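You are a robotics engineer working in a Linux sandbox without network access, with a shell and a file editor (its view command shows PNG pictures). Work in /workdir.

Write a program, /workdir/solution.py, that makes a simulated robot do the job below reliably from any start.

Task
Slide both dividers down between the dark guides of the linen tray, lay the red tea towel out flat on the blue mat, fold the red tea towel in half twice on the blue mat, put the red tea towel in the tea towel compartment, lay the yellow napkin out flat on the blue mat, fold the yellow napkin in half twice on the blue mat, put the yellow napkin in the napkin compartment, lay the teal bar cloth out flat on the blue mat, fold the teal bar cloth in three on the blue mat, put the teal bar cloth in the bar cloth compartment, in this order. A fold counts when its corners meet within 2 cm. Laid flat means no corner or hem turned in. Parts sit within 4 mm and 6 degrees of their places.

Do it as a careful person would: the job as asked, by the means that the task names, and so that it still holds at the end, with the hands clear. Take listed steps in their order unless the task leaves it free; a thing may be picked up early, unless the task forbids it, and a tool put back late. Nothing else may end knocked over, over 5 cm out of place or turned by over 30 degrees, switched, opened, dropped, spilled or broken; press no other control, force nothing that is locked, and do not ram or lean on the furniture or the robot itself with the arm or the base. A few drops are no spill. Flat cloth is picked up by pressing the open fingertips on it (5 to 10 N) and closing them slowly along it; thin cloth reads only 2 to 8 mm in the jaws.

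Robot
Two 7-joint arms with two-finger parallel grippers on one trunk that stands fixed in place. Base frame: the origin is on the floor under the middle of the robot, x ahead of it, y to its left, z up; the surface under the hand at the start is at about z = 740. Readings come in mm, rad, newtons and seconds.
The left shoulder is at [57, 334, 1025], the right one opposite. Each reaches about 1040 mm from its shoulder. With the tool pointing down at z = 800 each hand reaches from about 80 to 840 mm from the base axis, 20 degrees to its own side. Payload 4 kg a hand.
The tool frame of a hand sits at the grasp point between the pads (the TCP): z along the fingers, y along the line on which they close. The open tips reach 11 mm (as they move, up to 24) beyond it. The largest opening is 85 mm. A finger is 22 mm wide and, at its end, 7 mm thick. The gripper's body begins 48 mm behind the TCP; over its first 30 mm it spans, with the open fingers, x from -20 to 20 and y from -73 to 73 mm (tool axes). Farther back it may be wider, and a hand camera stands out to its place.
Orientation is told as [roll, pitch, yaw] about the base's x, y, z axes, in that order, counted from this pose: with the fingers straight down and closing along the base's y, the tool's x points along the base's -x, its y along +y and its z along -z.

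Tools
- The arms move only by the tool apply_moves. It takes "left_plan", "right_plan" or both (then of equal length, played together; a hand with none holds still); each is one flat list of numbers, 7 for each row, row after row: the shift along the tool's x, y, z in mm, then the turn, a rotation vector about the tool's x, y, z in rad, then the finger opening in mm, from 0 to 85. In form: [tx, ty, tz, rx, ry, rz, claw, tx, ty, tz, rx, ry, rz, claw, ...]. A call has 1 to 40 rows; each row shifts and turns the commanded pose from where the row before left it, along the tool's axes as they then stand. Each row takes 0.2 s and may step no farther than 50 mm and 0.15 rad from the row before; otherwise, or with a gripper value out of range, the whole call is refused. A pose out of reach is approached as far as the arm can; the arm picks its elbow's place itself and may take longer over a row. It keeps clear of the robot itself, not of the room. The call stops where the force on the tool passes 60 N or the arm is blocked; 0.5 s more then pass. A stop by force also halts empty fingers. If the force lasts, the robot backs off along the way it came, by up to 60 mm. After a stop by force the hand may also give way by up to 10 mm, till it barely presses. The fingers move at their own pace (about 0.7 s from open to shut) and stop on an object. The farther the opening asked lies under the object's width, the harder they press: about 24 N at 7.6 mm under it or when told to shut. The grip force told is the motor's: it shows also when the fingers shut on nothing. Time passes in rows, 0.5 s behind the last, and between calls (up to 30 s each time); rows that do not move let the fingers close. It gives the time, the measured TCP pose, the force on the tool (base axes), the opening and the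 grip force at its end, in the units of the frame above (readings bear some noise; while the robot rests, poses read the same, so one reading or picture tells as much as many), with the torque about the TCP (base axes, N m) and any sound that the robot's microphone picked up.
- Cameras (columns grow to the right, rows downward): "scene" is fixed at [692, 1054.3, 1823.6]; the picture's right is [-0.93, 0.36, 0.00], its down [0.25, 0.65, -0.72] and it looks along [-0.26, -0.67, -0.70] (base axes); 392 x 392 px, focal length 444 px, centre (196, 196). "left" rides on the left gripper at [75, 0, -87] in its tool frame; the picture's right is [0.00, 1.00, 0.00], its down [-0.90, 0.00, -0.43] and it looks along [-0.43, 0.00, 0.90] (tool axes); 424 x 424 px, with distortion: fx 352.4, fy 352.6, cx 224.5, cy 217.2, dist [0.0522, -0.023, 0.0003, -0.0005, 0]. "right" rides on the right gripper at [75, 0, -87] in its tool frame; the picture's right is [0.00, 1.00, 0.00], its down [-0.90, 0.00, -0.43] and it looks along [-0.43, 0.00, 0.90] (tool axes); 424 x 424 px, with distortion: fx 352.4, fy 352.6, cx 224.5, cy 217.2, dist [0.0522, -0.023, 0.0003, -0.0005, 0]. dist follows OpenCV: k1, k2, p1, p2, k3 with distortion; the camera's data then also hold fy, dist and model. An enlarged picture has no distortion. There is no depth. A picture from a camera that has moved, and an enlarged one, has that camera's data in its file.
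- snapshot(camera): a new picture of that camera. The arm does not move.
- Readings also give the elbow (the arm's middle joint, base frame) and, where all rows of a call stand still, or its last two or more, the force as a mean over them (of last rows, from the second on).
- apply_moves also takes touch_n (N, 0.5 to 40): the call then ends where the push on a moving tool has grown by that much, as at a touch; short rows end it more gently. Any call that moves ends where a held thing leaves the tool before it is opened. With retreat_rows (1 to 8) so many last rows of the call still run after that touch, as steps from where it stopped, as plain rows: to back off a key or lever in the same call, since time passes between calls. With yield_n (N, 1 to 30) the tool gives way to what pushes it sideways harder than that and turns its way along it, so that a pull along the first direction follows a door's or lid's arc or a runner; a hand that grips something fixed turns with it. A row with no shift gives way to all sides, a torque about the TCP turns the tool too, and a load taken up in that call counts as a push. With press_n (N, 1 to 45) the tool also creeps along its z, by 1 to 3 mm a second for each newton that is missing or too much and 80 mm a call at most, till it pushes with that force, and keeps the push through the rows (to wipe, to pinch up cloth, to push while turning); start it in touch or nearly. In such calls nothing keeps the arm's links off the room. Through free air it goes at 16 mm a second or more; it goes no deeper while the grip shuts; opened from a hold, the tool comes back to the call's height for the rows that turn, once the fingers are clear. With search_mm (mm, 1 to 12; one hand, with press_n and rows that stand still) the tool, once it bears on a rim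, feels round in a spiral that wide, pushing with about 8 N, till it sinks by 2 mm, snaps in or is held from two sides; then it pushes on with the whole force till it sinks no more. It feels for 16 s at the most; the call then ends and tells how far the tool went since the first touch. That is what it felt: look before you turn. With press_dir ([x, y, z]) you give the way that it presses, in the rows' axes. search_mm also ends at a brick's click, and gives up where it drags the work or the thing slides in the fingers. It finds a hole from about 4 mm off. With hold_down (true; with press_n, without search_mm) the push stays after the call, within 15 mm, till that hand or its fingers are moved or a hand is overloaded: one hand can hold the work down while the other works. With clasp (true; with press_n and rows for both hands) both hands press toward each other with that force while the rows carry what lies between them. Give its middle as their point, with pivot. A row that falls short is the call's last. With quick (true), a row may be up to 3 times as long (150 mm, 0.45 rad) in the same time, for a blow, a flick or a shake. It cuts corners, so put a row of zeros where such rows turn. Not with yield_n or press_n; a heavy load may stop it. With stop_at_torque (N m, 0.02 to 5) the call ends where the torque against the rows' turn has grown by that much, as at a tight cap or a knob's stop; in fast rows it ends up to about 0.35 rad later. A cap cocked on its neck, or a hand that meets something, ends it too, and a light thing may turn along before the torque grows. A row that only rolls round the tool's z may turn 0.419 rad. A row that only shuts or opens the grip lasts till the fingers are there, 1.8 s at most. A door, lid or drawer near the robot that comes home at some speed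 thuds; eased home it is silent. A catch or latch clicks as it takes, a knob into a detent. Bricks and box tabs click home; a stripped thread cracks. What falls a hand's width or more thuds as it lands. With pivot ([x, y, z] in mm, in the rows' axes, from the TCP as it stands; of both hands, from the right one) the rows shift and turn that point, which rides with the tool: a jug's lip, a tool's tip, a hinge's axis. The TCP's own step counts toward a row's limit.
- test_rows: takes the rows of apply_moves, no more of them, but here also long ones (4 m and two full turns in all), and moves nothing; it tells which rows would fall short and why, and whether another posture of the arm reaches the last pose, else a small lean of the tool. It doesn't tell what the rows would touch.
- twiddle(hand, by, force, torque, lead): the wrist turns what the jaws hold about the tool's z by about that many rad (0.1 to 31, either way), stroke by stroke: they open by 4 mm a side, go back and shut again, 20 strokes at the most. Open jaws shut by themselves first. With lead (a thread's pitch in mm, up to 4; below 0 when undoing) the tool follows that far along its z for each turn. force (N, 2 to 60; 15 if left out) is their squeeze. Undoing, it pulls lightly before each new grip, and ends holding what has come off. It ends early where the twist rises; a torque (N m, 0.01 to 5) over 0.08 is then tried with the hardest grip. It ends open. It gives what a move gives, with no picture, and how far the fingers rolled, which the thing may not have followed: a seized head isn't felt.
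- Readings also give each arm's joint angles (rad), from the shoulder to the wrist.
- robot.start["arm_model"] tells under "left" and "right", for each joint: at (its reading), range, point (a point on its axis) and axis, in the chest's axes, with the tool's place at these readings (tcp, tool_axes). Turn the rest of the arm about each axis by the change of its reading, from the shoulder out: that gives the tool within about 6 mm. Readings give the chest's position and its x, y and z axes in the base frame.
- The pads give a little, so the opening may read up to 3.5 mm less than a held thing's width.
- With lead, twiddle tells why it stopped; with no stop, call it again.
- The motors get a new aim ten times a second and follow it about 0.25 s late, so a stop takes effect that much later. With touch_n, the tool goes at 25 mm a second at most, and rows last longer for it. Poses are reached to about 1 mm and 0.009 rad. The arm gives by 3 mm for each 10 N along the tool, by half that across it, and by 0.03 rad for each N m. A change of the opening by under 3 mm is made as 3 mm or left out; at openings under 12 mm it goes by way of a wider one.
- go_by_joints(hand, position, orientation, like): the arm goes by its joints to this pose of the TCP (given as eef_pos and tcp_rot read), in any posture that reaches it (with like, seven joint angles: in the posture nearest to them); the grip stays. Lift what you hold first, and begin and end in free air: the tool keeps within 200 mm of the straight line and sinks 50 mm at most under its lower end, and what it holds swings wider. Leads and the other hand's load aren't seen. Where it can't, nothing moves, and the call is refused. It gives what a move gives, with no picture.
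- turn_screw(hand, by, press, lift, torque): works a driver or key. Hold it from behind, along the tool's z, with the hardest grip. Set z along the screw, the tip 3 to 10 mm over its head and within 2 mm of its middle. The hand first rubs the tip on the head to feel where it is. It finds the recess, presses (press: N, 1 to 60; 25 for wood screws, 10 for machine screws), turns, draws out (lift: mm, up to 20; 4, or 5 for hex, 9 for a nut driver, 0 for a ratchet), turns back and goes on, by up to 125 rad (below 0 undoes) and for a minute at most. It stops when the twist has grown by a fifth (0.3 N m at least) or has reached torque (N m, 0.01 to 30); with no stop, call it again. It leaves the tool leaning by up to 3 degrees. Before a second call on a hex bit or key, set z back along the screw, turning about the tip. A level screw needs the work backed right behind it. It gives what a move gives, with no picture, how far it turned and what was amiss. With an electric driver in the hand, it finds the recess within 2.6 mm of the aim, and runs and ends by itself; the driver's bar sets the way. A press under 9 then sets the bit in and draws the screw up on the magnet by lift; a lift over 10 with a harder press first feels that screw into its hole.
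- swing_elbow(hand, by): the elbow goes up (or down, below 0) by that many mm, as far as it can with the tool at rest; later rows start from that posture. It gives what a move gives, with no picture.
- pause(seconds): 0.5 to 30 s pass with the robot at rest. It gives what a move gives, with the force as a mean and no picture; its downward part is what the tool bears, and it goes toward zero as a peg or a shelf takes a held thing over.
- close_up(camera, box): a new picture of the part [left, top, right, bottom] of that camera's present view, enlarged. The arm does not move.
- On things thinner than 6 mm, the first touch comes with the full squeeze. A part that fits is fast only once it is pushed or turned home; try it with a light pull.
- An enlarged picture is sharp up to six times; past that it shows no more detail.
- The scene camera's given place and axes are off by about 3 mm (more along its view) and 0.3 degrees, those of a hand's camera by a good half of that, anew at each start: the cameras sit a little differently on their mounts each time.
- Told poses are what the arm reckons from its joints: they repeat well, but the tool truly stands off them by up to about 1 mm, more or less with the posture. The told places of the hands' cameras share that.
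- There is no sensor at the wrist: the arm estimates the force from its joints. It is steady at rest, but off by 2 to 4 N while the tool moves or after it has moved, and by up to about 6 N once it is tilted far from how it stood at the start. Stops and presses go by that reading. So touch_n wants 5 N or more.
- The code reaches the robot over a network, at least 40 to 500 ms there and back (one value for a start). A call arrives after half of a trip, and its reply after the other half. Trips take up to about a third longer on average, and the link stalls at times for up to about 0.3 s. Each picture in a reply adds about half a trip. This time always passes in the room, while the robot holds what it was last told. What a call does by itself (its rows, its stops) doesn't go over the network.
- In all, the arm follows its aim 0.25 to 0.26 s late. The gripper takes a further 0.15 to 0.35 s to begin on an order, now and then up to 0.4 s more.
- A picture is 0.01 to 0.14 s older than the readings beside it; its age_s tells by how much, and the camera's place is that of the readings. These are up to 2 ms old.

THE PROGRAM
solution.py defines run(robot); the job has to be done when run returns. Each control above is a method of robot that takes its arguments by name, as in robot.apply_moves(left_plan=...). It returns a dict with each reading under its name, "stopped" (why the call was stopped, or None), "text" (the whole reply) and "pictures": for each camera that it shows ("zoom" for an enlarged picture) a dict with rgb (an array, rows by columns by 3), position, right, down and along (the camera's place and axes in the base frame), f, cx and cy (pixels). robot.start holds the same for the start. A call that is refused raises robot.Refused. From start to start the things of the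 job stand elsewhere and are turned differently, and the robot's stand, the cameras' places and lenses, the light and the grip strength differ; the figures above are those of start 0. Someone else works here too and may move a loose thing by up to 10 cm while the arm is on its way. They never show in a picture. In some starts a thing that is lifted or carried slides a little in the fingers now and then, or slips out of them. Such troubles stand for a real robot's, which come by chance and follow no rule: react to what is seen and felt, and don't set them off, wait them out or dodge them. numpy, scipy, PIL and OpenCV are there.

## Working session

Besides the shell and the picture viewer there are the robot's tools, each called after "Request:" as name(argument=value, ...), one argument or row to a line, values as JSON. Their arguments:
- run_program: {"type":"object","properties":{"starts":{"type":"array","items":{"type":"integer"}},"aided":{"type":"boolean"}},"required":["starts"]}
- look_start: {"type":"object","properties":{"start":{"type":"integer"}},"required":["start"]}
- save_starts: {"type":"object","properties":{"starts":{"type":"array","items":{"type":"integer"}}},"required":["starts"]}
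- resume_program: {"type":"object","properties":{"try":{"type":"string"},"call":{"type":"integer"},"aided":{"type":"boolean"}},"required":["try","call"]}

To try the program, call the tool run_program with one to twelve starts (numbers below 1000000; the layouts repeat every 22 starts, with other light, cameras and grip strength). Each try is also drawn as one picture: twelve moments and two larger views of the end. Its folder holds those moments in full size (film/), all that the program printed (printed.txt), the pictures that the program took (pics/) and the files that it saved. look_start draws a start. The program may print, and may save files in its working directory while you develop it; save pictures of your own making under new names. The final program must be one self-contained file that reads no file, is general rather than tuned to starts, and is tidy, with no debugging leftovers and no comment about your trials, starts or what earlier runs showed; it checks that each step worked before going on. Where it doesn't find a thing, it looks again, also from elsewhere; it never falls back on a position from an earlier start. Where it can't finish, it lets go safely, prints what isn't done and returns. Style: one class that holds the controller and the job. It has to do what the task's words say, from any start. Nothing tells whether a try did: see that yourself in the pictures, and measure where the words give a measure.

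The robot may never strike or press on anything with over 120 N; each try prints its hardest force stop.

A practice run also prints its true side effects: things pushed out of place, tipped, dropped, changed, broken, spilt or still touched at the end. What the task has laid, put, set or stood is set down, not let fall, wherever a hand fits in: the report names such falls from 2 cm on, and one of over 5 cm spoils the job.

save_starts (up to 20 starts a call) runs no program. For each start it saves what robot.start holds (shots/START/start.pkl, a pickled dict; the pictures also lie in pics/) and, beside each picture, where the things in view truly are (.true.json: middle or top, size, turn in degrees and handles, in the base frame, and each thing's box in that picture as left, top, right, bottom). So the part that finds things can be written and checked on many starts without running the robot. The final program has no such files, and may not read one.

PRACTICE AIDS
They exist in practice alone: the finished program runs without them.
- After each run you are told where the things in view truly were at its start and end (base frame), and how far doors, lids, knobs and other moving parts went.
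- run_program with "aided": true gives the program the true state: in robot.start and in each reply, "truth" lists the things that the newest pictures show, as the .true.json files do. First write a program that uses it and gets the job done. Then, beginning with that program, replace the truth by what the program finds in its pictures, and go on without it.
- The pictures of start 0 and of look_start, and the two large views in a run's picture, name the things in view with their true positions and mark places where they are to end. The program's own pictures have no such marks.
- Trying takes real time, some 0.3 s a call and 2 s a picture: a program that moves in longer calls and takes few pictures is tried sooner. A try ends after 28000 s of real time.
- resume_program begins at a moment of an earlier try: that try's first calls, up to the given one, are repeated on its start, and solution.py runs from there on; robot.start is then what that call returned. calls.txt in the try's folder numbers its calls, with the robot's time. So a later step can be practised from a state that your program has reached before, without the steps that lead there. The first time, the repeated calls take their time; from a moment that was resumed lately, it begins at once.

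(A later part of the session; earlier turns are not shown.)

```bash
cd /workdir; cat dev/p5_fold.py; cat dev/dbg.py; cat solution.py
```

```text
    # ------------------------------------------------------------------ folding

    @staticmethod
    def facing(quad, way):
        """A figure's corners, beginning with the two of the side that lies farthest along a way."""
        return np.roll(quad, -np.argmax((quad + np.roll(quad, -1, 0)) @ way), 0)

    def lift_in_half(self, quad, trail):
        """Lift a cloth by its middle line and trail it down doubled, with the fold toward `trail`."""
        quad = self.facing(quad, trail)
        middles = (quad[[0, 1]] + quad[[3, 2]]) / 2
        along, width = unit(middles[1] - middles[0]), np.linalg.norm(middles[1] - middles[0])
        depth = np.linalg.norm(quad[0] + quad[1] - quad[2] - quad[3]) / 4
        hang = depth - 24
        middle = self.mat + [35 + depth / 2 - MAT_SIZE[0] / 2, min(MAT_SIZE[1] / 2 - width / 2 - 10, 50)]
        way, _ = self.plan_lay([(spot, normal(along)) for spot in middles + [13 * along, -13 * along]], -trail, width - 27,
                               [(trail, middle + (depth / 2 - 22) * trail, 0)],
                               [(hang + 45, hang + 35, 0), (hang / 2 + 25, hang / 2 + 15, 0.2), (0, 10, 0.4)])
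        if way and self.pinch(way[0], 56) and self.move(*way[2:6]) and self.move(*way[5:], step=30):
            self.let_go(HANDS, 24)
        else:
            self.give_up_hold(HANDS)

    def ends_of(self, quad, out, spine):
        """A strip's corners: the end toward `out`, then the other, each with its corner at the spine first."""
        quad = self.facing(quad, out)
        return quad[[0, 1, 3, 2]] if (quad[0] - quad[1]) @ spine > 0 else quad[[1, 0, 2, 3]]

    def scoop(self, hand, ends, inset, opening=52, depth=24, bite=40, back=65, rock=0.0, lift=20):
        """Take a strip's end flat between the pads, `inset` from its open side.

        The other hand lifts the strip by its spine, so that the lower finger can slide under every layer."""
        def under(aside, reach, height=1.5, width=opening):
            spot = ends[1] + aside * across - reach * out
            pose = pose_at(spot, self.level + height + 6, yaws_across(hand, spot, out)[0], 1.03 * out)
            return shifted(pose, width / 2 * np.r_[-np.cos(1.03) * out, np.sin(1.03)] + tip_rise(width) * axes_of(pose)[:, 2])

        helper, breadth = OTHER[hand], np.linalg.norm(ends[0] - ends[1])
        out, across = unit(ends[0] + ends[1] - ends[2] - ends[3]), unit(ends[0] - ends[1])
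        spot = ends[0] + back * unit(ends[2] - ends[0]) - (bite / 2 - 7) * across
        yaw = max(yaws_across(helper, spot, normal(out)), key=lambda yaw: heading(yaw) @ out)
        hold = eased({helper: pose_at(spot, self.level + 20, yaw, -0.15 * out + rock * across)}, 20)[0][helper]
        self.travel({hand: under(breadth + 18, -70, 90), **eased({helper: at_height(hold, self.level + 70)})[0]}, opening)
        if not self.pinch({helper: hold}, bite, {helper: -across}, [*8 * across, lift, 0, *-0.2 * out - rock * across]):
            self.let_go([helper])
            return False
        self.move({hand: under(breadth + 18, -10, 20)}, {hand: under(breadth + 18, depth)}, step=30)
        self.hook("lift")
        self.move({hand: under(inset, depth)}, step=12)
        self.hook("in")
        self.nudge([helper], [*6 * across, 6 - lift])
        self.play([{hand: under(inset, depth, 2.5, opening * share)} for share in (1, 1, 0.75, 0.5, 0.25, 0, 0, 0)], 0)
        self.set_fingers([helper], bite)
        self.move(*[{helper: shifted(self.pose(helper), [*-away * out, up])} for away, up in ((20, 50), (120, 140))],
                  self.view_poses([helper], ends[2:].mean(0), 30, 280))
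        self.hook("held")
        return self.holds([hand])

    def fold_end_over(self, colour, quad, spine, inset=34):
        """Take a strip's left end over onto its right end."""
        if not self.scoop("left", self.ends_of(quad, LEFTWARD, spine), inset):
            return self.let_go(["left"])
        self.set_fingers(["right"], 85)
        shape = self.shape_in([self.picture("right")], colour, quad.mean(0))
        ends, start = self.ends_of(quad_of(shape["outline"])[0], LEFTWARD, spine), self.pose("left")
        back = unit(ends[1] - ends[3])
        held = (ends[1] - start[:2]) @ back
        end = start[:2] - (np.linalg.norm(ends[1] - ends[3]) - 2 * held - 3) * back
        self.hook("ends", ends, held, end)
        self.move({"right": self.rest_pose("right")})
        half = np.linalg.norm(end - start[:2]) / 2
        keys = [(0.08, 0.3 * half + 10, 0.75), (0.3, 0.76 * half + 9, 0.3), (0.6, 0.76 * half + 9, 0), (0.85, 0.4 * half + 18, -0.3), (1, 18, -0.4)]
        way = [eased({"left": pose_at(start[:2] + share * (end - start[:2]), self.level + z, start[3], lean * back)})[0] for share, z, lean in keys]
        if self.move(*way, step=28):
            self.hook("end")
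            return self.let_go(["left"], 50)
        self.give_up_hold(["left"])

    def fold_in_three(self, quad, forth):
        """Pinch a cloth a third of the way in and lay that line on the far hem, so that its three leaves zigzag."""
        quad = self.facing(quad, forth)
        far, near = quad[:2], quad[[3, 2]]
        along = unit(far[1] - far[0])
        forth, drafts = -normal(along), []
        keys = [(1 / 3, 0, 0, 20), (0.54, 48, 0, 4), (0.66, 58, 0.1, 2), (0.8, 46, 0.3, 2), (0.89, 20, 0.4, 4)]
        for hands in itertools.permutations(HANDS):
            for yaws in itertools.product(*[yaws_across(hand, spot, forth) for hand, spot in zip(hands, near)]):
                drafts.append(([({hand: pose_at(spot, self.level + z, yaw, lean * forth)
                                  for hand, spot, yaw in zip(hands, near + share * (far - near) + [15 * along, -15 * along], yaws)}, rocking)
                                for share, z, lean, rocking in keys], 0))
        way, _ = best_way(drafts)
        if way and self.pinch(way[0], 56, dict.fromkeys(HANDS, forth), [*8 * forth, 25]) and self.move(*way[1:], step=20):
            self.hook("end")
            self.let_go(HANDS, 30)
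        else:
            self.give_up_hold(HANDS)

    # ------------------------------------------------------------------ putting away

    def slide(self, quad, by):
        """Slide a folded cloth along the mat under the left hand's fingertips."""
        front = self.facing(quad, by)[:2]
        spot = front.mean(0) - 30 * unit(by)
        pose = pose_at(spot, self.level + 70, yaws_across("left", spot, front[1] - front[0])[0])
        self.travel({"left": pose}, 60)
        self.move({"left": at_height(pose, self.level + 30)})
        self.move({"left": at_height(pose, self.level + 8)}, step=5, touch_n=6)
        self.set_fingers(["left"], *[60] * 5, press_n=5)
        self.nudge(["left"], by, step=12, press_n=5)
        self.nudge(["left"], [0, 0, 60], step=30)

    def compartment(self, colour):
        return self.tray[:2] + CLOTHS[colour]["compartment"] * heading(self.tray[3])

    def carry(self, colour, quad, spine, inset=46, **how):
        """Take a folded cloth by its open end and trail it into its compartment.

        The hand leans as it did in taking it: so the leaves land as they lay."""
        ends = self.ends_of(quad, -LEFTWARD, spine)
        if not self.scoop("right", ends, inset, **how):
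            return self.let_go(["right"])
        edge, far = (ends[k + 1] + inset * unit(ends[k] - ends[k + 1]) for k in (0, 2))
        start, out, length = self.pose("right"), unit(edge - far), np.linalg.norm(edge - far)
        hang, floor, drafts = length - 24, self.level + 6, []
        last_lean = np.interp(270 - hang, [40, 60, 80, 100, 125, 150], [0, 0.3, 0.5, 0.63, 0.88, 1])
        for turn in (0, np.pi, -np.pi):
            trail = -normal(heading(wrapped(self.tray[3], np.pi) + turn))
            first = self.compartment(colour) + (edge - quad.mean(0)) @ normal(out) * normal(trail) - 130 * trail
            yaw = start[3] + turn + wrapped(bearing(trail) - bearing(out) - turn)
            stations = [pose_at(start[:2] - 0.2 * hang * out, self.level + 0.5 * hang, start[3], out),
                        pose_at(start[:2] - 0.6 * hang * out, floor + hang + 60, start[3], 0.7 * out)]
            stations += [pose_at(first + along * trail, floor + z, yaw, lean * trail) for along, z, lean in
                         ((25, hang + 60, 0.7), (32, hang + 10, 1.03), (hang / 2 + 20, hang / 2 + 15, 1.03),
                          (hang - 20, 50, min(last_lean + 0.3, 1.03)), (hang, 15, last_lean))]
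            drafts.append(([({"right": pose}, 0.6) for pose in stations], 0.1 * abs(turn)))
        way, cost = best_way(drafts)
        self.log("cost", cost, [np.round(w["right"], 2) for w in way or []])
        if way and self.move(*way[:3], step=30) and self.hook("hang") and self.move(*way[3:], step=25):
            self.hook("end")
            return self.let_go(["right"], 40)
        self.give_up_hold(["right"])

    def carry_strip(self, colour, quad):
        """Squeeze a long, narrow pad across near both its ends, and set it down in its compartment."""
        def holding(middle, along, z):
            return {hand: pose_at(middle + SIDE[hand] * 74 * along, self.level + z, SIDE[hand] * OUTWARD + bearing(along) - np.pi / 2,
                                  SIDE[hand] * leans[hand] * along) for hand in HANDS}

        quad = self.facing(quad, LEFTWARD)
        start = quad.mean(0), unit(quad[:2].mean(0) - quad[2:].mean(0))
        goal = self.compartment(colour), normal(heading(wrapped(self.tray[3], np.pi)))
        leans = {"left": 0.05, "right": 0.05}
        while leans["left"] < 0.8 and max(faults(holding(*goal, z)).max() for z in (10, 110)) > 0:
            leans["left"] += 0.05
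        self.log("cost", leans)
        if not self.pinch(holding(*start, 0), 85, pile=22):
            return self.let_go(HANDS, 85)
        if self.move(*[eased(holding(*place, 110))[0] for place in (start, goal)], step=30) and self.hook("hang") and self.move(holding(*goal, 22), step=15):
            self.hook("end")
            self.set_fingers(HANDS, 56)
            return self.nudge(HANDS, [0, 0, 90], step=20)
        self.give_up_hold()

    def hook(self, tag, *what):
        return True
"""Logging wrapper around the job class (development only)."""
import os, time, pickle, traceback, functools
import numpy as np
import job
from job import *
np.set_printoptions(precision=2, suppress=True, linewidth=200)
def short(v):
        if 'outline' in v: return f"<shape area {v['area']} whole {v['whole']} mid {np.round(v['middle'])}>"
        if 'rgb' in v: return '<pic>'
        return '{' + ', '.join(f'{k}: {short(x)}' for k, x in v.items()) + '}'
    if isinstance(v, (list, tuple)): return '[' + ', '.join(short(x) for x in v[:8]) + ']'
    if isinstance(v, (float, np.floating)): return f'{v:.2f}'
    return str(v)
class Spy:
    def __init__(s, robot, owner): s._r = robot; s._o = owner; s.start = robot.start; s.Refused = robot.Refused; s.calls = 0
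    def __getattr__(s, name):
        f = getattr(s._r, name)
        def call(**kw):
            s.calls += 1
            try: r = f(**kw)
            except s.Refused as e:
                s._o.log('REFUSED', name, e); raise
            if r.get('pictures') and r.get('truth'): s._o.truth = r['truth']
            if name not in ('snapshot', 'close_up'):
                notes = [l[:170] for l in r['text'].split('\n') if not l.startswith(('left_', 'right_', 'time_s', 'chest', 'every row')) and 'joints allow' not in l]
                n = max([len(kw.get(h + '_plan', [])) // 7 for h in HANDS])
                hs = [h for h in HANDS if h + '_plan' in kw or kw.get('hand') == h]
                st = [f"{h[0]}{np.round(r[h + '_eef_pos']).astype(int)} w{r[h + '_gripper_width']} F{np.round(r[h + '_force'], 1)} j{np.round(r[h + '_joint angles'], 1)}" for h in hs if h + '_eef_pos' in r]
                if 'time_s' in r: s._o.now = r['time_s']
                s._o.log('    .', name[:5], n, {k: v for k, v in kw.items() if k in ('touch_n', 'press_n', 'quick', 'yield_n', 'search_mm')} or '', *st, *notes)
            return r
        return call
TRACE = "hang_up take_corner hand_over trace_hem lay_out open_in_air find_cloth scoop lift_in_half fold_end_over fold_in_three carry_strip slide carry find_mat fetch drag_out lay_by_two stretch pinch look_at_mat spread fold fold_over give_up_hold put_away fit_divider tray_at dividers_in take_divider stand_divider turn_on_edge slide_in is_seated tray_has_moved".split()
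class Debug(LinenJob):
    def __init__(s, robot):
        s.t0 = time.time(); s.now = 0; s.truth = robot.start.get('truth'); s.nshot = 0; s.depth = 0; s.stack = []
        super().__init__(Spy(robot, s))
        for name in dir(LinenJob):
            if name in TRACE: setattr(s, name, s.traced(name, getattr(s, name)))
    def traced(s, name, f):
        def g(*a, **k):
            s.log('>', name, *[short(x[0] if isinstance(x, list) and x and isinstance(x[0], dict) else x) for x in a]); s.stack.append(name)
            try: r = f(*a, **k)
            finally: s.stack.pop()
            if name == 'look_at_mat' and r:
                s.log('  T', s.true(a[0], True))
                with open(f'look{s.nshot:03d}.pkl', 'wb') as fh: pickle.dump(dict(colour=a[0], shape={k: v for k, v in r.items() if k != 'pic'}, truth=s.true(a[0]), level=s.level, mat=s.mat, shots=(s.nshot - 1, s.nshot)), fh)
            if name == 'look_at_mat' and r:
                q, m = quad_of(r['outline']); s.log('  Q', np.round(q).astype(int).tolist(), 'sides', np.round(np.linalg.norm(q - np.roll(q, 1, 0), axis=1)), 'misfit %.1f' % m, 'blunt', np.array([np.linalg.norm(r['outline'] - c, axis=1).min() for c in q]).round(1))
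            elif r is not None: s.log('<', name, short(r))
            return r
        return g
    def true(s, name, brief=False):
        r = [t for t in s.truth or [] if name in t['name']]
        if not r: return None
        return (r[0].get('lies_open'), r[0].get('top_z'), np.array(r[0]['own_corners']).astype(int).tolist()) if brief else r[0]
    def log(s, *a):
        with open('log.txt', 'a') as f: print(f"[{getattr(getattr(s, 'robot', None), 'calls', 0):3d} {s.now:5.0f} {time.time() - s.t0:4.0f}]", *a, file=f)
    def develop(s, pic, camera):
        out = super().develop(pic, camera); s.nshot += 1
        with open(f"shot{s.nshot:03d}_{s.stack[-1] if s.stack else ''}.pkl", 'wb') as f:
            pickle.dump(dict(pic={k: v for k, v in out.items() if k != 'tint'}, truth=s.truth, level=s.level, mat=s.mat, pose={h: s.pose(h) for h in HANDS}), f)
        return out
def start_number(): return int(os.getcwd().split('start')[-1].split('_')[0])
def guarded(c, f):
    try: f()
    except Exception as e:
        c.log('EXC', traceback.format_exc()); print('EXC', repr(e))

def save_state(c):
    with open('state.pkl', 'wb') as f: pickle.dump({k: getattr(c, k) for k in ('mat', 'mat_turn', 'level', 'mount', 'tray', 'obstacles')}, f)
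def load_state(c, run):
    c.__dict__.update({k: v for k, v in pickle.load(open(f'/workdir/runs/{run}/state.pkl', 'rb')).items() if k != 'tray_in_scene'})

def peek(c, tag, cams):
    import cv2
    ims = []
    for cam in cams:
        r = c.robot.snapshot(camera=cam); ims.append(cv2.resize(r['pictures'][cam]['rgb'], (424, 424)))
    c.npeek = getattr(c, 'npeek', 0) + 1
    if len(cams) == 1 and cams[0] in HANDS:
        p = r['pictures'][cams[0]]; u = np.array([p['right'][2], p['down'][2]])
        if np.linalg.norm(u) > .45: ims = [np.ascontiguousarray(np.rot90(ims[0], int(np.round(np.arctan2(u[0], -u[1]) / (np.pi / 2)))))]
    im = np.clip(np.vstack(ims) * 1.3, 0, 255).astype(np.uint8); cv2.putText(im, tag, (5, 20), 0, .7, (255, 255, 255), 2)
    cv2.imwrite(f'peek{c.npeek:02d}.png', im[..., ::-1])

def zoom(c, hand, P, tag, half=55, yaw=None, lean=0.5, height=60):
    """Close look at point P from a slant."""
    import cv2
    yaw = SIDE[hand] * OUTWARD if yaw is None else yaw
    cam = -heading(yaw)
    pose = pose_at(np.asarray(P[:2]) + cam * 75, c.level + height, yaw, lean * cam)
    c.travel(eased({hand: pose})[0], 85)
    r = c.robot.snapshot(camera=hand); pic = r['pictures'][hand]
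    u = project(pic, np.array([P[0], P[1], c.level + 5.]))
    s = half * pic['f'] / np.linalg.norm(pic['position'] - [P[0], P[1], c.level])
    M = np.array([[2 * s / 424, 0, u[0] - s], [0, 2 * s / 424, u[1] - s]])
    im = cv2.warpAffine(pic['rgb'], M, (424, 424), flags=cv2.WARP_INVERSE_MAP | cv2.INTER_CUBIC)
    c.npeek = getattr(c, 'npeek', 0) + 1
    im = np.clip(im * 1.3, 0, 255).astype(np.uint8); cv2.putText(im, tag, (5, 25), 0, .9, (255, 255, 255), 2)
    cv2.imwrite(f'peek{c.npeek:02d}.png', im[..., ::-1])
def corners(c, colour, cam='scene'):
    c.robot.snapshot(camera=cam); return np.array(c.true(colour)['own_corners'])
def shear(q):
    a = q[1] - q[0] + q[2] - q[3]; b = q[3] - q[0] + q[2] - q[1]; return np.degrees(np.arcsin(unit(a[:2]) @ unit(b[:2])))
def report(c, colour, tag):
    s = c.look_at_mat(colour); T = c.true(colour); P = np.array(T['own_corners']); q = quad_of(s['outline'])[0]
    d = np.linalg.norm(P[:, None, :2] - P[None, :, :2], axis=2)
    c.log('RES', tag, P.astype(int).tolist(), 'top', T['top_z'], 'open', T['lies_open'], 'shear %.1f' % shear(q) if T['lies_open'] > .7 else np.sort(d + 999 * np.eye(4), 1)[:, 0].round() if T['lies_open'] > .4 else d.max().round())
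    return q
def pk(c, colour, tag, cams=HANDS): peek(c, tag, cams); c.log('PK', tag, c.true(colour, True), c.width('left'), c.width('right'))
X, Y = np.array([1., 0]), np.array([0, 1.])
def truth_setup(c, robot):
    def rect(t): return cv2.boxPoints((tuple(t['centre'][:2]), tuple(t['size'][:2]), t['yaw']))
    T = {t['name']: t for t in robot.start['truth']}
    c.obstacles = [rect(T[k]) for k in ('divider rest',) if k in T] + [rect(t) for t in robot.start['truth'] if t['name'] == 'bamboo divider']
    for h in HANDS: c.take_posture(h)
    c.find_mat(); c.tray = np.r_[c.mat + [85, -420], 764, 0, 0, 0]; save_state(c)
def final(c, colour):
    c.travel(c.view_poses(['right'], c.compartment(colour), 30, 200), 85); pk(c, colour, 'view', ['right'])
    P = np.array(c.true(colour)['own_corners']); c.log('RES put', P.astype(int).tolist(), np.linalg.norm(P[:, None, :2] - P[None, :, :2], axis=2).max().round(), np.linalg.norm(P[:, None] - P[None], axis=2).max().round())
def hooks(c, colour, tags):
    def hook(tag):
        step = c.stack[0] if c.stack else ''
        if (step, tag) in tags or tag in tags: pk(c, colour, step[:5] + ' ' + tag, ['right' if step == 'carry' else 'left'])
        return True
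    c.hook = hook

def local(c, hand):
    P = np.array(c.true(c.colour)['own_corners']); p = c.pose(hand); L = (P - p[:3]) @ axes_of(p); k = np.linalg.norm(L, axis=1).argmin()
    return f"{hand[0]} w{c.width(hand)} c{k} {np.round(L[k]).astype(int).tolist()}"
def air_hooks(c, colour, peeks=('at tip', 'enter', 'down')):
    c.colour = colour
    def hook(tag, *a):
        if tag == 'view':
            with open(f'view{c.nshot:03d}.pkl', 'wb') as f: pickle.dump(a, f)
        elif tag == 'tip':
            P = np.array(c.true(colour)['own_corners']); k = np.linalg.norm(P - a[0], axis=1).argmin()
            c.log('RES tip', a[0].round(), 'c%d' % k, 'err', (a[0] - P[k]).round(), 'miss %.1f mf %.2f cost %.2f risk %.2f turn %.2f' % a[1:], 'z', np.sort(P[:, 2]).round())
        elif tag == 'choice': c.log('RES', tag, *[short(x) for x in a])
        elif tag == 'taut': peek(c, tag, HANDS); c.log('RES taut', short(a[0]), *[local(c, h) for h in HANDS])
        elif tag in ('at tip', 'slid', 'enter', 'over', 'down'):
            cam = a[0] if a else 'scene'
            if tag in peeks: peek(c, tag, [cam])
            elif tag == 'slid':
                c.log('RES slid', c.width(cam), round(c.pose(cam)[1] - c.pose(OTHER[cam])[1])); return True
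            else: return True
            c.log('RES', tag, *[local(c, h) for h in (HANDS if tag in ('down', 'over') else [OTHER[cam]] if tag == 'enter' else [cam])], c.true(colour, True))
        return True
    c.hook = hook
import sys; sys.path.insert(0, '/workdir/dev')
from teal import *
def run(robot):
    n = start_number(); c = Debug(robot); colour = ['red', 'yellow', 'teal'][n % 3]
    def go():
        load_state(c, f'056_start{n}')
        def hook(tag, *a):
            if tag == 'ends': c.log('RES ends', *[short(x) for x in a], c.true(colour, True))
            elif colour == 'teal': zoom_scene(c, [*c.mat, 760], tag); c.log('RES', tag, c.true(colour, True))
            else: pk(c, colour, tag, ['right' if c.stack[0] == 'carry' else 'left'])
            return True
        c.hook = hook
        if colour == 'teal':
            q = teal_report(c, 'flat'); c.hook = lambda *a: True; c.fold_in_three(q, X); q = teal_report(c, 'z')
            k = variant()
            c.hook = lambda tag: (zoom_scene(c, [*c.pose('right')[:2] + [0, 50], c.pose('right')[2] - 20], tag), c.log('RES', tag, c.true(colour, True), c.width('left'), c.width('right')))
            if k == 0: c.carry_strip(colour, q)
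            else: c.carry(colour, q, -X, inset=41, opening=70, bite=50, rock=0.2)
            c.move({'left': c.rest_pose('left')})
            return final(c, colour)
        q = report(c, colour, '1')
        c.fold_end_over(colour, q, X); q = report(c, colour, '2')
        gap = 175 - (c.facing(q, -Y)[:2, 1].mean() - (c.mat[1] - 272))
        if gap > 10: c.slide(q, gap * Y); q = report(c, colour, 'slid')
        c.carry(colour, q, X, opening=56, bite=46, rock=0.2); final(c, colour)
    guarded(c, go)
```

```bash
cd /workdir; cat dev/p3_tray.py; cat dev/fake.py; nproc; free -g
```

```text
    # ------------------------------------------------------------------ the tray and its dividers

    def tray_patch(self, pic, places):
        """The tray's patch on a grid of places, without narrow things beside it (None without it), and the grid's seen part."""
        patch, seen = patch_of(pic, "bamboo", places, self.level + 46)
        if patch is None:
            return None, seen
        step = places[1, 0, 0] - places[0, 0, 0]
        core = patch & (distance_to(~patch & seen) * step > 66)
        near = distance_to(core) * step < 96
        return (patch & near if (patch & near).sum() * step ** 2 > 35000 else None), seen & (near | ~patch)

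    def tray_in_scene(self):
        pic, places = self.picture("scene"), grid(self.tray[:2], 400, 2.0)
        patch, seen = self.tray_patch(pic, places)
        return [view_of(pic, np.zeros_like(seen) if patch is None else patch, seen, places, self.level + 46)]

    def tray_has_moved(self):
        """Whether the scene camera shows the tray's outline much better elsewhere than where it was."""
        views = self.tray_in_scene()
        here, there = (fit_box(views, self.tray, TRAY, [0, 1, 3], scales) for scales in ((3,), (40, 12, 4)))
        best = max((here, there), key=lambda box: (np.abs(off_box(views, box, TRAY)) < 5).sum())
        return np.abs(box_corners(best, TRAY) - box_corners(self.tray, TRAY)).max() > 22

    def in_tray(self, along, height):
        return self.tray[:3] + [*along * heading(self.tray[3]), height - TRAY[2] / 2]

    def tray_at(self, middle):
        """The tray's box from a close look at a place, or None; its dark guides tell which way round it stands."""
        for _ in range(3):
            places, views, pics, covered = grid(middle, 420), [], [], []
            for shift, yaw in ((-40, -OUTWARD), (40, np.pi - OUTWARD)):
                self.travel(eased({"right": pose_at(middle + [0, shift], self.level + 400, yaw)})[0], 85)
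                pics.append(self.picture("right"))
                patch, seen = self.tray_patch(pics[-1], places)
                if patch is None:
                    return None
                views.append(view_of(pics[-1], patch, seen, places, self.level + 46))
                covered.append(places[patch])
            centre, size, turn = cv2.minAreaRect(np.vstack(covered).astype(np.float32))
            tray = np.array([*centre, self.level + 22, np.radians(turn + 90 * (size[0] < size[1])), 0, 0])
            tray = fit_box(views, tray, TRAY, [0, 1, 3], (15, 4))
            if np.linalg.norm(tray[:2] - middle) < 50 and (np.abs(off_box(views, tray, TRAY)) < 3).mean() > 0.6:
                posts = np.array([[slot + a, b] for slot in SLOTS for a in (-7, 7) for b in (-136, 136)]) @ box_axes(tray)[:2, :2].T
                light = [np.median([sample(pic, (tray[:2] + way * posts)[None], tray[2])[0][0, :, 2] for pic in pics]) for way in (1, -1)]
                return tray + [0, 0, 0, np.pi * (light[0] > light[1]), 0, 0]
            middle = tray[:2]
        return None

    def find_tray(self):
        for middle in self.sightings(lambda pic, places: self.tray_patch(pic, places)[0]):
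            self.tray = self.tray_at(middle)
            if self.tray is not None:
                return
        raise Stuck("the linen tray is not to be seen")

    def strips_in(self, pic, places):
        """The long patches of bamboo outside the tray on a grid of places, and the grid's seen part."""
        tint, seen = sample(pic, places, self.level + 24)
        step = places[1, 0, 0] - places[0, 0, 0]
        off_tray = off_box([(pic["position"], self.level + 24, places.reshape(-1, 2))], self.tray, TRAY).reshape(seen.shape)
        seen &= off_tray > 4 + 4 * step
        yellow = colour_masks(tint, "yellow")[1] & seen & (tint[..., 2] > np.log(60))
        seen &= distance_to(ndimage.binary_opening(yellow)) * step > 30
        bamboo = colour_masks(tint, "bamboo")[0]
        shaded = self.on_mat(places, -20) & (tint[..., 1] < 0.02) & (distance_to(bamboo) * step < 18)
        labels = ndimage.label((bamboo | shaded) & seen, np.ones((3, 3)))[0]
        long = [k + 1 for k, spans in enumerate(ndimage.find_objects(labels)) if max(s.stop - s.start for s in spans) * step > 60]
        return np.where(np.isin(labels, long), labels, 0), seen

    def dividers_in(self, pics, middle):
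        """The boxes of the dividers that the pictures show."""
        places, views, guesses, found = grid(middle, 280, 0.8), [], [], []
        for pic in pics:
            labels, seen = self.strips_in(pic, places)
            views.append(view_of(pic, labels > 0, seen, places, self.level + 24))
            for label in np.unique(labels)[1:]:
                centre, size, turn = cv2.minAreaRect(places[labels == label].astype(np.float32))
                yaw = np.radians(turn + 90 * (size[0] < size[1]))
                if max(size) > 200:
                    guesses += [np.array([*centre + across * normal(heading(yaw)), self.level + z, yaw, 0, roll])
                                for across in np.arange(-(min(size) // 16), min(size) // 16 + 1) * 8
                                for z, roll in ((22, 0), (21, np.pi / 2), (3, np.pi / 2), (16, 1), (16, -1))]

        def worth(box, leeway):
            off = off_box(views, box, DIVIDER)
            return (np.abs(off) < leeway).sum() - 2 * (off < -2 * leeway).sum()

        while guesses and len(found) < 2:
            guesses.sort(key=lambda box: -worth(box, 4))
            box = max((fit_box(views, box, DIVIDER, list(range(6)), (6, 1.5)) for box in guesses[:6]), key=lambda box: worth(box, 1.5))
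            if worth(box, 1.5) < 60 * len(pics):
                break
            if abs(wrapped(box[5], np.pi)) < 0.2 and abs(box[4]) < 0.05:
                upright = np.r_[box[:2], self.level + (20 if self.on_mat(box[:2]) else 24), box[3], 0, 0]
                box = fit_box(views, upright, DIVIDER, [0, 1, 3], (2,))
            slid = box + np.arange(-16, 16.1, 0.5)[:, None] * np.r_[box_axes(box)[:, 0], 0, 0, 0]
            worths = np.array([worth(box, 2) for box in slid])
            box = np.average(slid, 0, np.exp((worths - worths.max()) / 4))
            found.append(box)
            views = without(views, off_box(views, box, DIVIDER) < 3)
        return found

    def find_dividers(self, near):
        """The dividers that are not in the tray, sought first at a place if one is given."""
        def spotted(pic, places):
            labels = self.strips_in(pic, places)[0] * (np.linalg.norm(places - self.mat, axis=2) < 560)
            labels *= places[..., 0] > self.mat[0] - MAT_SIZE[0] / 2
            return main_part(labels, labels > 0) if labels.any() else None

        for middle in itertools.chain([] if near is None else [near], self.sightings(spotted)):
            for _ in range(2):
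                pics = []
                for shift in (-110, 30):
                    self.travel(self.view_poses(HANDS, middle + [shift, 0], 110, 290), 85)
                    pics += [self.picture(hand) for hand in HANDS]
                found = self.dividers_in(pics, middle)
                if not found:
                    break
                if np.linalg.norm(found[0][:2] - middle) < 90:
                    return found
                middle = found[0][:2]
        raise Stuck("a divider is not to be seen")

    @staticmethod
    def lie_of(box):
        """Whether a divider stands on its edge, and its axis that points up."""
        axes = box_axes(box)
        standing = bool(abs(axes[2, 2]) > 0.8)
        up = axes[:, 2 if standing else 1]
        return standing, up * np.sign(up[2])

    @staticmethod
    def holding(hold, centre, yaw, tilt=0.0):
        """The pose of a hand that holds a divider on edge, off its middle and leaning along it."""
        offset, lean = hold
        return pose_at(centre[:2] + offset * heading(yaw), centre[2] + 2 - offset * tilt, yaw, (lean + tilt) * heading(yaw))

    def plan_hold(self, hand, box, goal, across):
        """How a hand can take a divider from its box to a goal: (cost, hold, pose that takes it, yaw at the goal), or None."""
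        standing, up = self.lie_of(box)
        options = sorted((abs(offset) / 130 + abs(lean) + 12 * tip, (offset, lean), tip)
                         for offset, lean, tip in itertools.product((0, 40, -40, 80, -80), (0, 0.2, -0.2, 0.4, -0.4), (0, 0.06, 0.12, 0.2)))
        for (cost, hold, tip), yaw, later in itertools.product(options, yaws_across(hand, box[:2], normal(heading(box[3]))),
                                                               yaws_across(hand, goal[:2], across)):
            side = normal(heading(yaw))
            tip *= np.sign(side @ (SHOULDER[hand] - box[:3])[:2])
            take = shifted(self.holding(hold, box[:3] - 9 * (not standing) * up, yaw, up[:2] @ heading(yaw)),
                           [*22 * tip * side * standing, 0, 0, *side * (tip + np.arcsin(side @ up[:2]) * (not standing))])
            poses = [shifted(pose, [0, 0, z]) for pose in (take, self.holding(hold, goal, later)) for z in (0, 75)]
            if all(faults({hand: pose}).max() < 6 and wrist_room(hand, pose) > 0.25 for pose in poses):
                return cost, hold, take, later
        return None

    def take_divider(self, hand, box, pose):
        """Grip a divider and draw it up.  True if the hand has it."""
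        standing = self.lie_of(box)[0]
        opening, width = (26, DIVIDER[1]) if standing else (56, DIVIDER[2])
        if not self.travel(eased({hand: shifted(pose, [0, 0, 110]), OTHER[hand]: self.rest_pose(OTHER[hand])})[0], opening):
            return False
        pic, places = self.picture(hand), grid(box[:2], 150, 0.8)
        labels, seen = self.strips_in(pic, places)
        if (np.abs(off_box([view_of(pic, labels > 0, seen, places, self.level + 24)], box, DIVIDER)) < 3).sum() < 50:
            return False
        self.move({hand: shifted(pose, [0, 0, 30])})
        if not self.move({hand: pose}, step=6, touch_n=7):
            if self.pose(hand)[2] > pose[2] + 9:
                return False
            self.nudge([hand], [0, 0, 3])
        self.set_fingers([hand], 0)
        if abs(self.width(hand) - width) > 5:
            self.let_go([hand], opening)
            return False
        return self.move({hand: shifted(pose, [0, 0, 45])}, eased({hand: at_height(pose, self.level + 105)})[0], step=25) and self.holds([hand])

    def stand_divider(self, hand, hold, spot, yaw):
        """Set the held divider down on its edge."""
        pose = self.holding(hold, spot, yaw)
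        if self.move({hand: shifted(pose, [0, 0, 85])}, {hand: shifted(pose, [0, 0, 35])}):
            self.move({hand: shifted(pose, [0, 0, -8])}, step=5, touch_n=8)
            self.set_fingers([hand], 0, 0, 0, press_n=5)
        self.let_go([hand], 30)

    def turn_on_edge(self, giver, offset, spot):
        """Pass a divider that is held flat to the other hand, which takes it by its faces; gives that hand's hold."""
        taker = OTHER[giver]
        centre, along = spot + [0, 0, 90], np.array([1., 0.])
        yaws = {hand: yaws_across(hand, centre[:2], normal(along))[0] for hand in HANDS}
        grips = {giver: offset * heading(yaws[giver])}
        grips[taker] = grips[giver] - 70 * np.copysign(1, grips[giver] @ along) * along
        ups = {hand: np.array([0, SIDE[hand], 1]) / np.sqrt(2) for hand in HANDS}

        def at(hand, back):
            tips = centre + [*grips[hand], 0] + back * ups[hand]
            return pose_at(tips, tips[2], yaws[hand], (0, SIDE[hand] * np.pi / 4))

        self.set_fingers([taker], 40)
        if not (self.move({giver: at(giver, -5)}) and self.move({taker: at(taker, 150)}, {taker: at(taker, 40)})
                and self.move({taker: at(taker, 2)}, step=6, touch_n=7)):
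            return None
        self.set_fingers([taker], 0)
        if not self.holds([taker]):
            return None
        self.set_fingers([giver], 60)
        self.move({giver: at(giver, 150)}, {giver: self.rest_pose(giver)})
        return grips[taker] @ heading(yaws[taker]), 0.0

    def slide_in(self, hold, seat, yaw):
        """Lower the held divider between its guides, one end first.  True if it is home."""
        def at(shift, height, tilt):
            return {"right": self.holding(hold, seat + [*shift * heading(yaw), height], yaw, tilt)}

        if not self.move(at(-3, 80, 0.07), at(-3, 62, 0.07)) or self.tray_has_moved():
            return False
        self.move(at(-3, 39, 0.07), step=5, touch_n=8)
        touched = not self.move(at(5.5, 39, 0.07), step=1.2, touch_n=6)
        shift = (self.pose("right")[:2] - at(0, 39, 0.07)["right"][:2]) @ heading(yaw) - (2.6 if touched else 2.0)
        self.move(at(shift, 39, 0.07), at(shift, 24, 0), at(shift, -8, 0), step=5, touch_n=9)
        if self.holds(["right"]):
            self.set_fingers(["right"], 0, 0, 0, press_n=8)
        if self.holds(["right"]) and self.pose("right")[2] > seat[2] + 12:
            self.nudge(["right"], [0, 0, 60], step=25)
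            return False
        self.let_go(["right"], 26)
        return self.is_seated(seat, yaw)

    def is_seated(self, seat, yaw):
        """Feel whether a divider's top edge is level with the rim near both of its ends."""
        for way in (1, -1):
            pose = self.holding((90 * way, 0), seat + [0, 0, DIVIDER[2] / 2 - 2], yaw)
            self.travel(eased({"right": shifted(pose, [0, 0, 45])}, 20)[0], 0)
            missed = self.move(eased({"right": shifted(pose, [0, 0, -7])}, 20)[0], step=5, touch_n=8)
            height = self.pose("right")[2] - pose[2]
            self.nudge(["right"], [0, 0, 50])
            if missed or abs(height) > 4.5:
                return False
        return True

    def fit_divider(self, slot):
        """Bring a divider from wherever it is, and however it lies, between the guides of a slot."""
        spot = np.array([self.mat[0], np.clip(-60, self.mat[1] - 90, self.mat[1] + 90), self.level + 20])
        near = None
        for _ in range(10):
            if self.tray_has_moved():
                self.find_tray()
            seat, across = self.in_tray(slot, 28), heading(self.tray[3])
            found = self.find_dividers(near)
            if len(found) == 2 and not self.obstacles:
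                self.obstacles = [footprint(np.r_[(found[0] + found[1])[:3] / 2, found[0][3], 0, 0], np.array([180, 100, 20]))]
            box = min(found, key=lambda box: box[0] + 200 * (not self.lie_of(box)[0]))
            near, standing = box[:2], self.lie_of(box)[0]
            errands = [("right", seat, 0)] * standing + [("left", spot, 1), ("right", spot, 1.1)]
            plans = [(plan[0] + price, hand, goal, *plan[1:]) for hand, goal, price in errands
                     for plan in [self.plan_hold(hand, box, goal, across)] if plan]
            if not plans:
                raise Stuck("a divider is out of reach")
            _, hand, goal, hold, pose, yaw = min(plans, key=lambda plan: plan[0])
            if not self.take_divider(hand, box, pose):
                continue
            if not standing:
                hold, hand = self.turn_on_edge(hand, hold[0], spot), OTHER[hand]
                yaw = yaws_across(hand, spot[:2], across)[0]
                if hold is None:
                    self.give_up_hold(HANDS)
                    near = spot[:2]
                    continue
            if goal is seat and self.slide_in(hold, seat, yaw):
                return
            near = None
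            if self.holds([hand]):
                self.stand_divider(hand, hold, spot, yaw)
                near = spot[:2]
        raise Stuck("a divider does not go between its guides")
"""A kinematic stand-in for the robot, to catch plain errors and refused rows before a try."""
import sys, pickle; sys.path.insert(0, '/workdir/dev')
from dbg import *
import glob
class Fake(LinenJob):
    def __init__(s, mat, pics=None):
        class R: start = {}
        super().__init__(R()); s.mat = np.array(mat, float); s.tray = np.r_[s.mat + [85, -420], 764, 0, 0, 0]
        s.P = {h: s.rest_pose(h) for h in HANDS}; s.reading = dict(stopped=None, text=''); s.pics = pics; s.worst = {}
    def log(s, *a): print(*a)
    def pose(s, h): return s.P[h].copy()
    def width(s, h): return max(s.grip[h], 1.5)
    def force(s, h): return np.zeros(3)
    def picture(s, cam): return s.pics.pop(0)
    def play(s, path, grips=None, **o):
        import inspect
        who = [f.function for f in inspect.stack() if f.function not in ('play', 'move', 'nudge', 'set_fingers', '<module>')][0]
        for k, poses in enumerate(path):
            for h, p in poses.items():
                a, b = axes_of(s.P[h]), axes_of(p); ang = Rotation.from_matrix(a.T @ b).magnitude(); d = np.linalg.norm(p[:3] - TIP * b[:, 2] - s.P[h][:3] + TIP * a[:, 2])
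                if ang > .15 or d > 50: print('REFUSED', who, ang, d)
                s.P[h] = p
                if grips is not None: s.grip[h] = np.broadcast_to(grips, len(path))[k]
            low = min((arm_of(h, p)[0][4:13, 2] - ARM_RADII[4:13]).min() for h, p in s.P.items()) - s.level
            w = s.worst.setdefault(who, [np.zeros(7), 9, 999, 999]); w[3] = min(w[3], (np.linalg.norm(np.maximum(np.abs(arm_of('right', s.P['right'])[0] - s.tray[:3]) - TRAY / 2, 0), axis=1) - ARM_RADII).min()); w[0] = np.maximum(w[0], faults(s.P, 0)); w[1] = min(w[1], *[wrist_room(h, p) for h, p in s.P.items()]); w[2] = min(w[2], low)
        return True
    def show(s):
        for k, w in s.worst.items():
            if w[0].max() > 5 or w[1] < .3 or w[2] < 20 or w[3] < 25: print('   ', k, w[0].round(), 'room %.2f low %d tray %d' % tuple(w[1:]))
if __name__ == '__main__':
    from show import load
    for mat in ([440, 10], [440, -90], [440, 210], [490, -140], [390, 10]):
        for colour in ('red', 'teal'):
            c = Fake(mat); print(mat, colour); c.width = lambda h: max(c.grip[h], 1.5)
            def tips_from(hand, colour, az):
                axis = c.work_place()
                out = heading(az); pose = pose_at(axis, c.level + 75, az + SIDE[hand] * np.pi, 0.77 * out)
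                c.move(eased({hand: shifted(pose, np.r_[265 * out, 118] - axes_of(pose) @ CAMERA)})[0], grip=85)
                p = c.pose(hand); eye = p[:3] + axes_of(p) @ CAMERA; H = c.pose(OTHER[hand])
                pts = H[:3] + spun(np.array([[30, 20, 0.], [48, 20, 18], [12, 20, 18]]) - [0, 0, 370 if colour == 'red' else 250], H[3])
                return eye, [pts - eye], lambda p: np.zeros(len(p), bool)
            c.side_view = tips_from
            t = np.linspace(0, 6.28, 100); mid = c.mat + ([200, 430] if colour == 'red' else [290, 150])
            print(c.open_in_air(dict(outline=mid + 80 * heading(t).T, middle=mid), colour)); c.show(); c.worst = {}
            for tr in HANDS:
                top = c.presenting(OTHER[tr], colour, .6); c.P.update(top); c.P.update(c.tracing(tr, top[OTHER[tr]], CLOTHS[colour]['size'][0] - 50, 40)); c.lay_out(tr, colour, .6); print('  tracer', tr); c.show(); c.worst = {}
2
               total        used        free      shared  buff/cache   available
Mem:               3           0           3           0           0           3
Swap:              0           0           0
```

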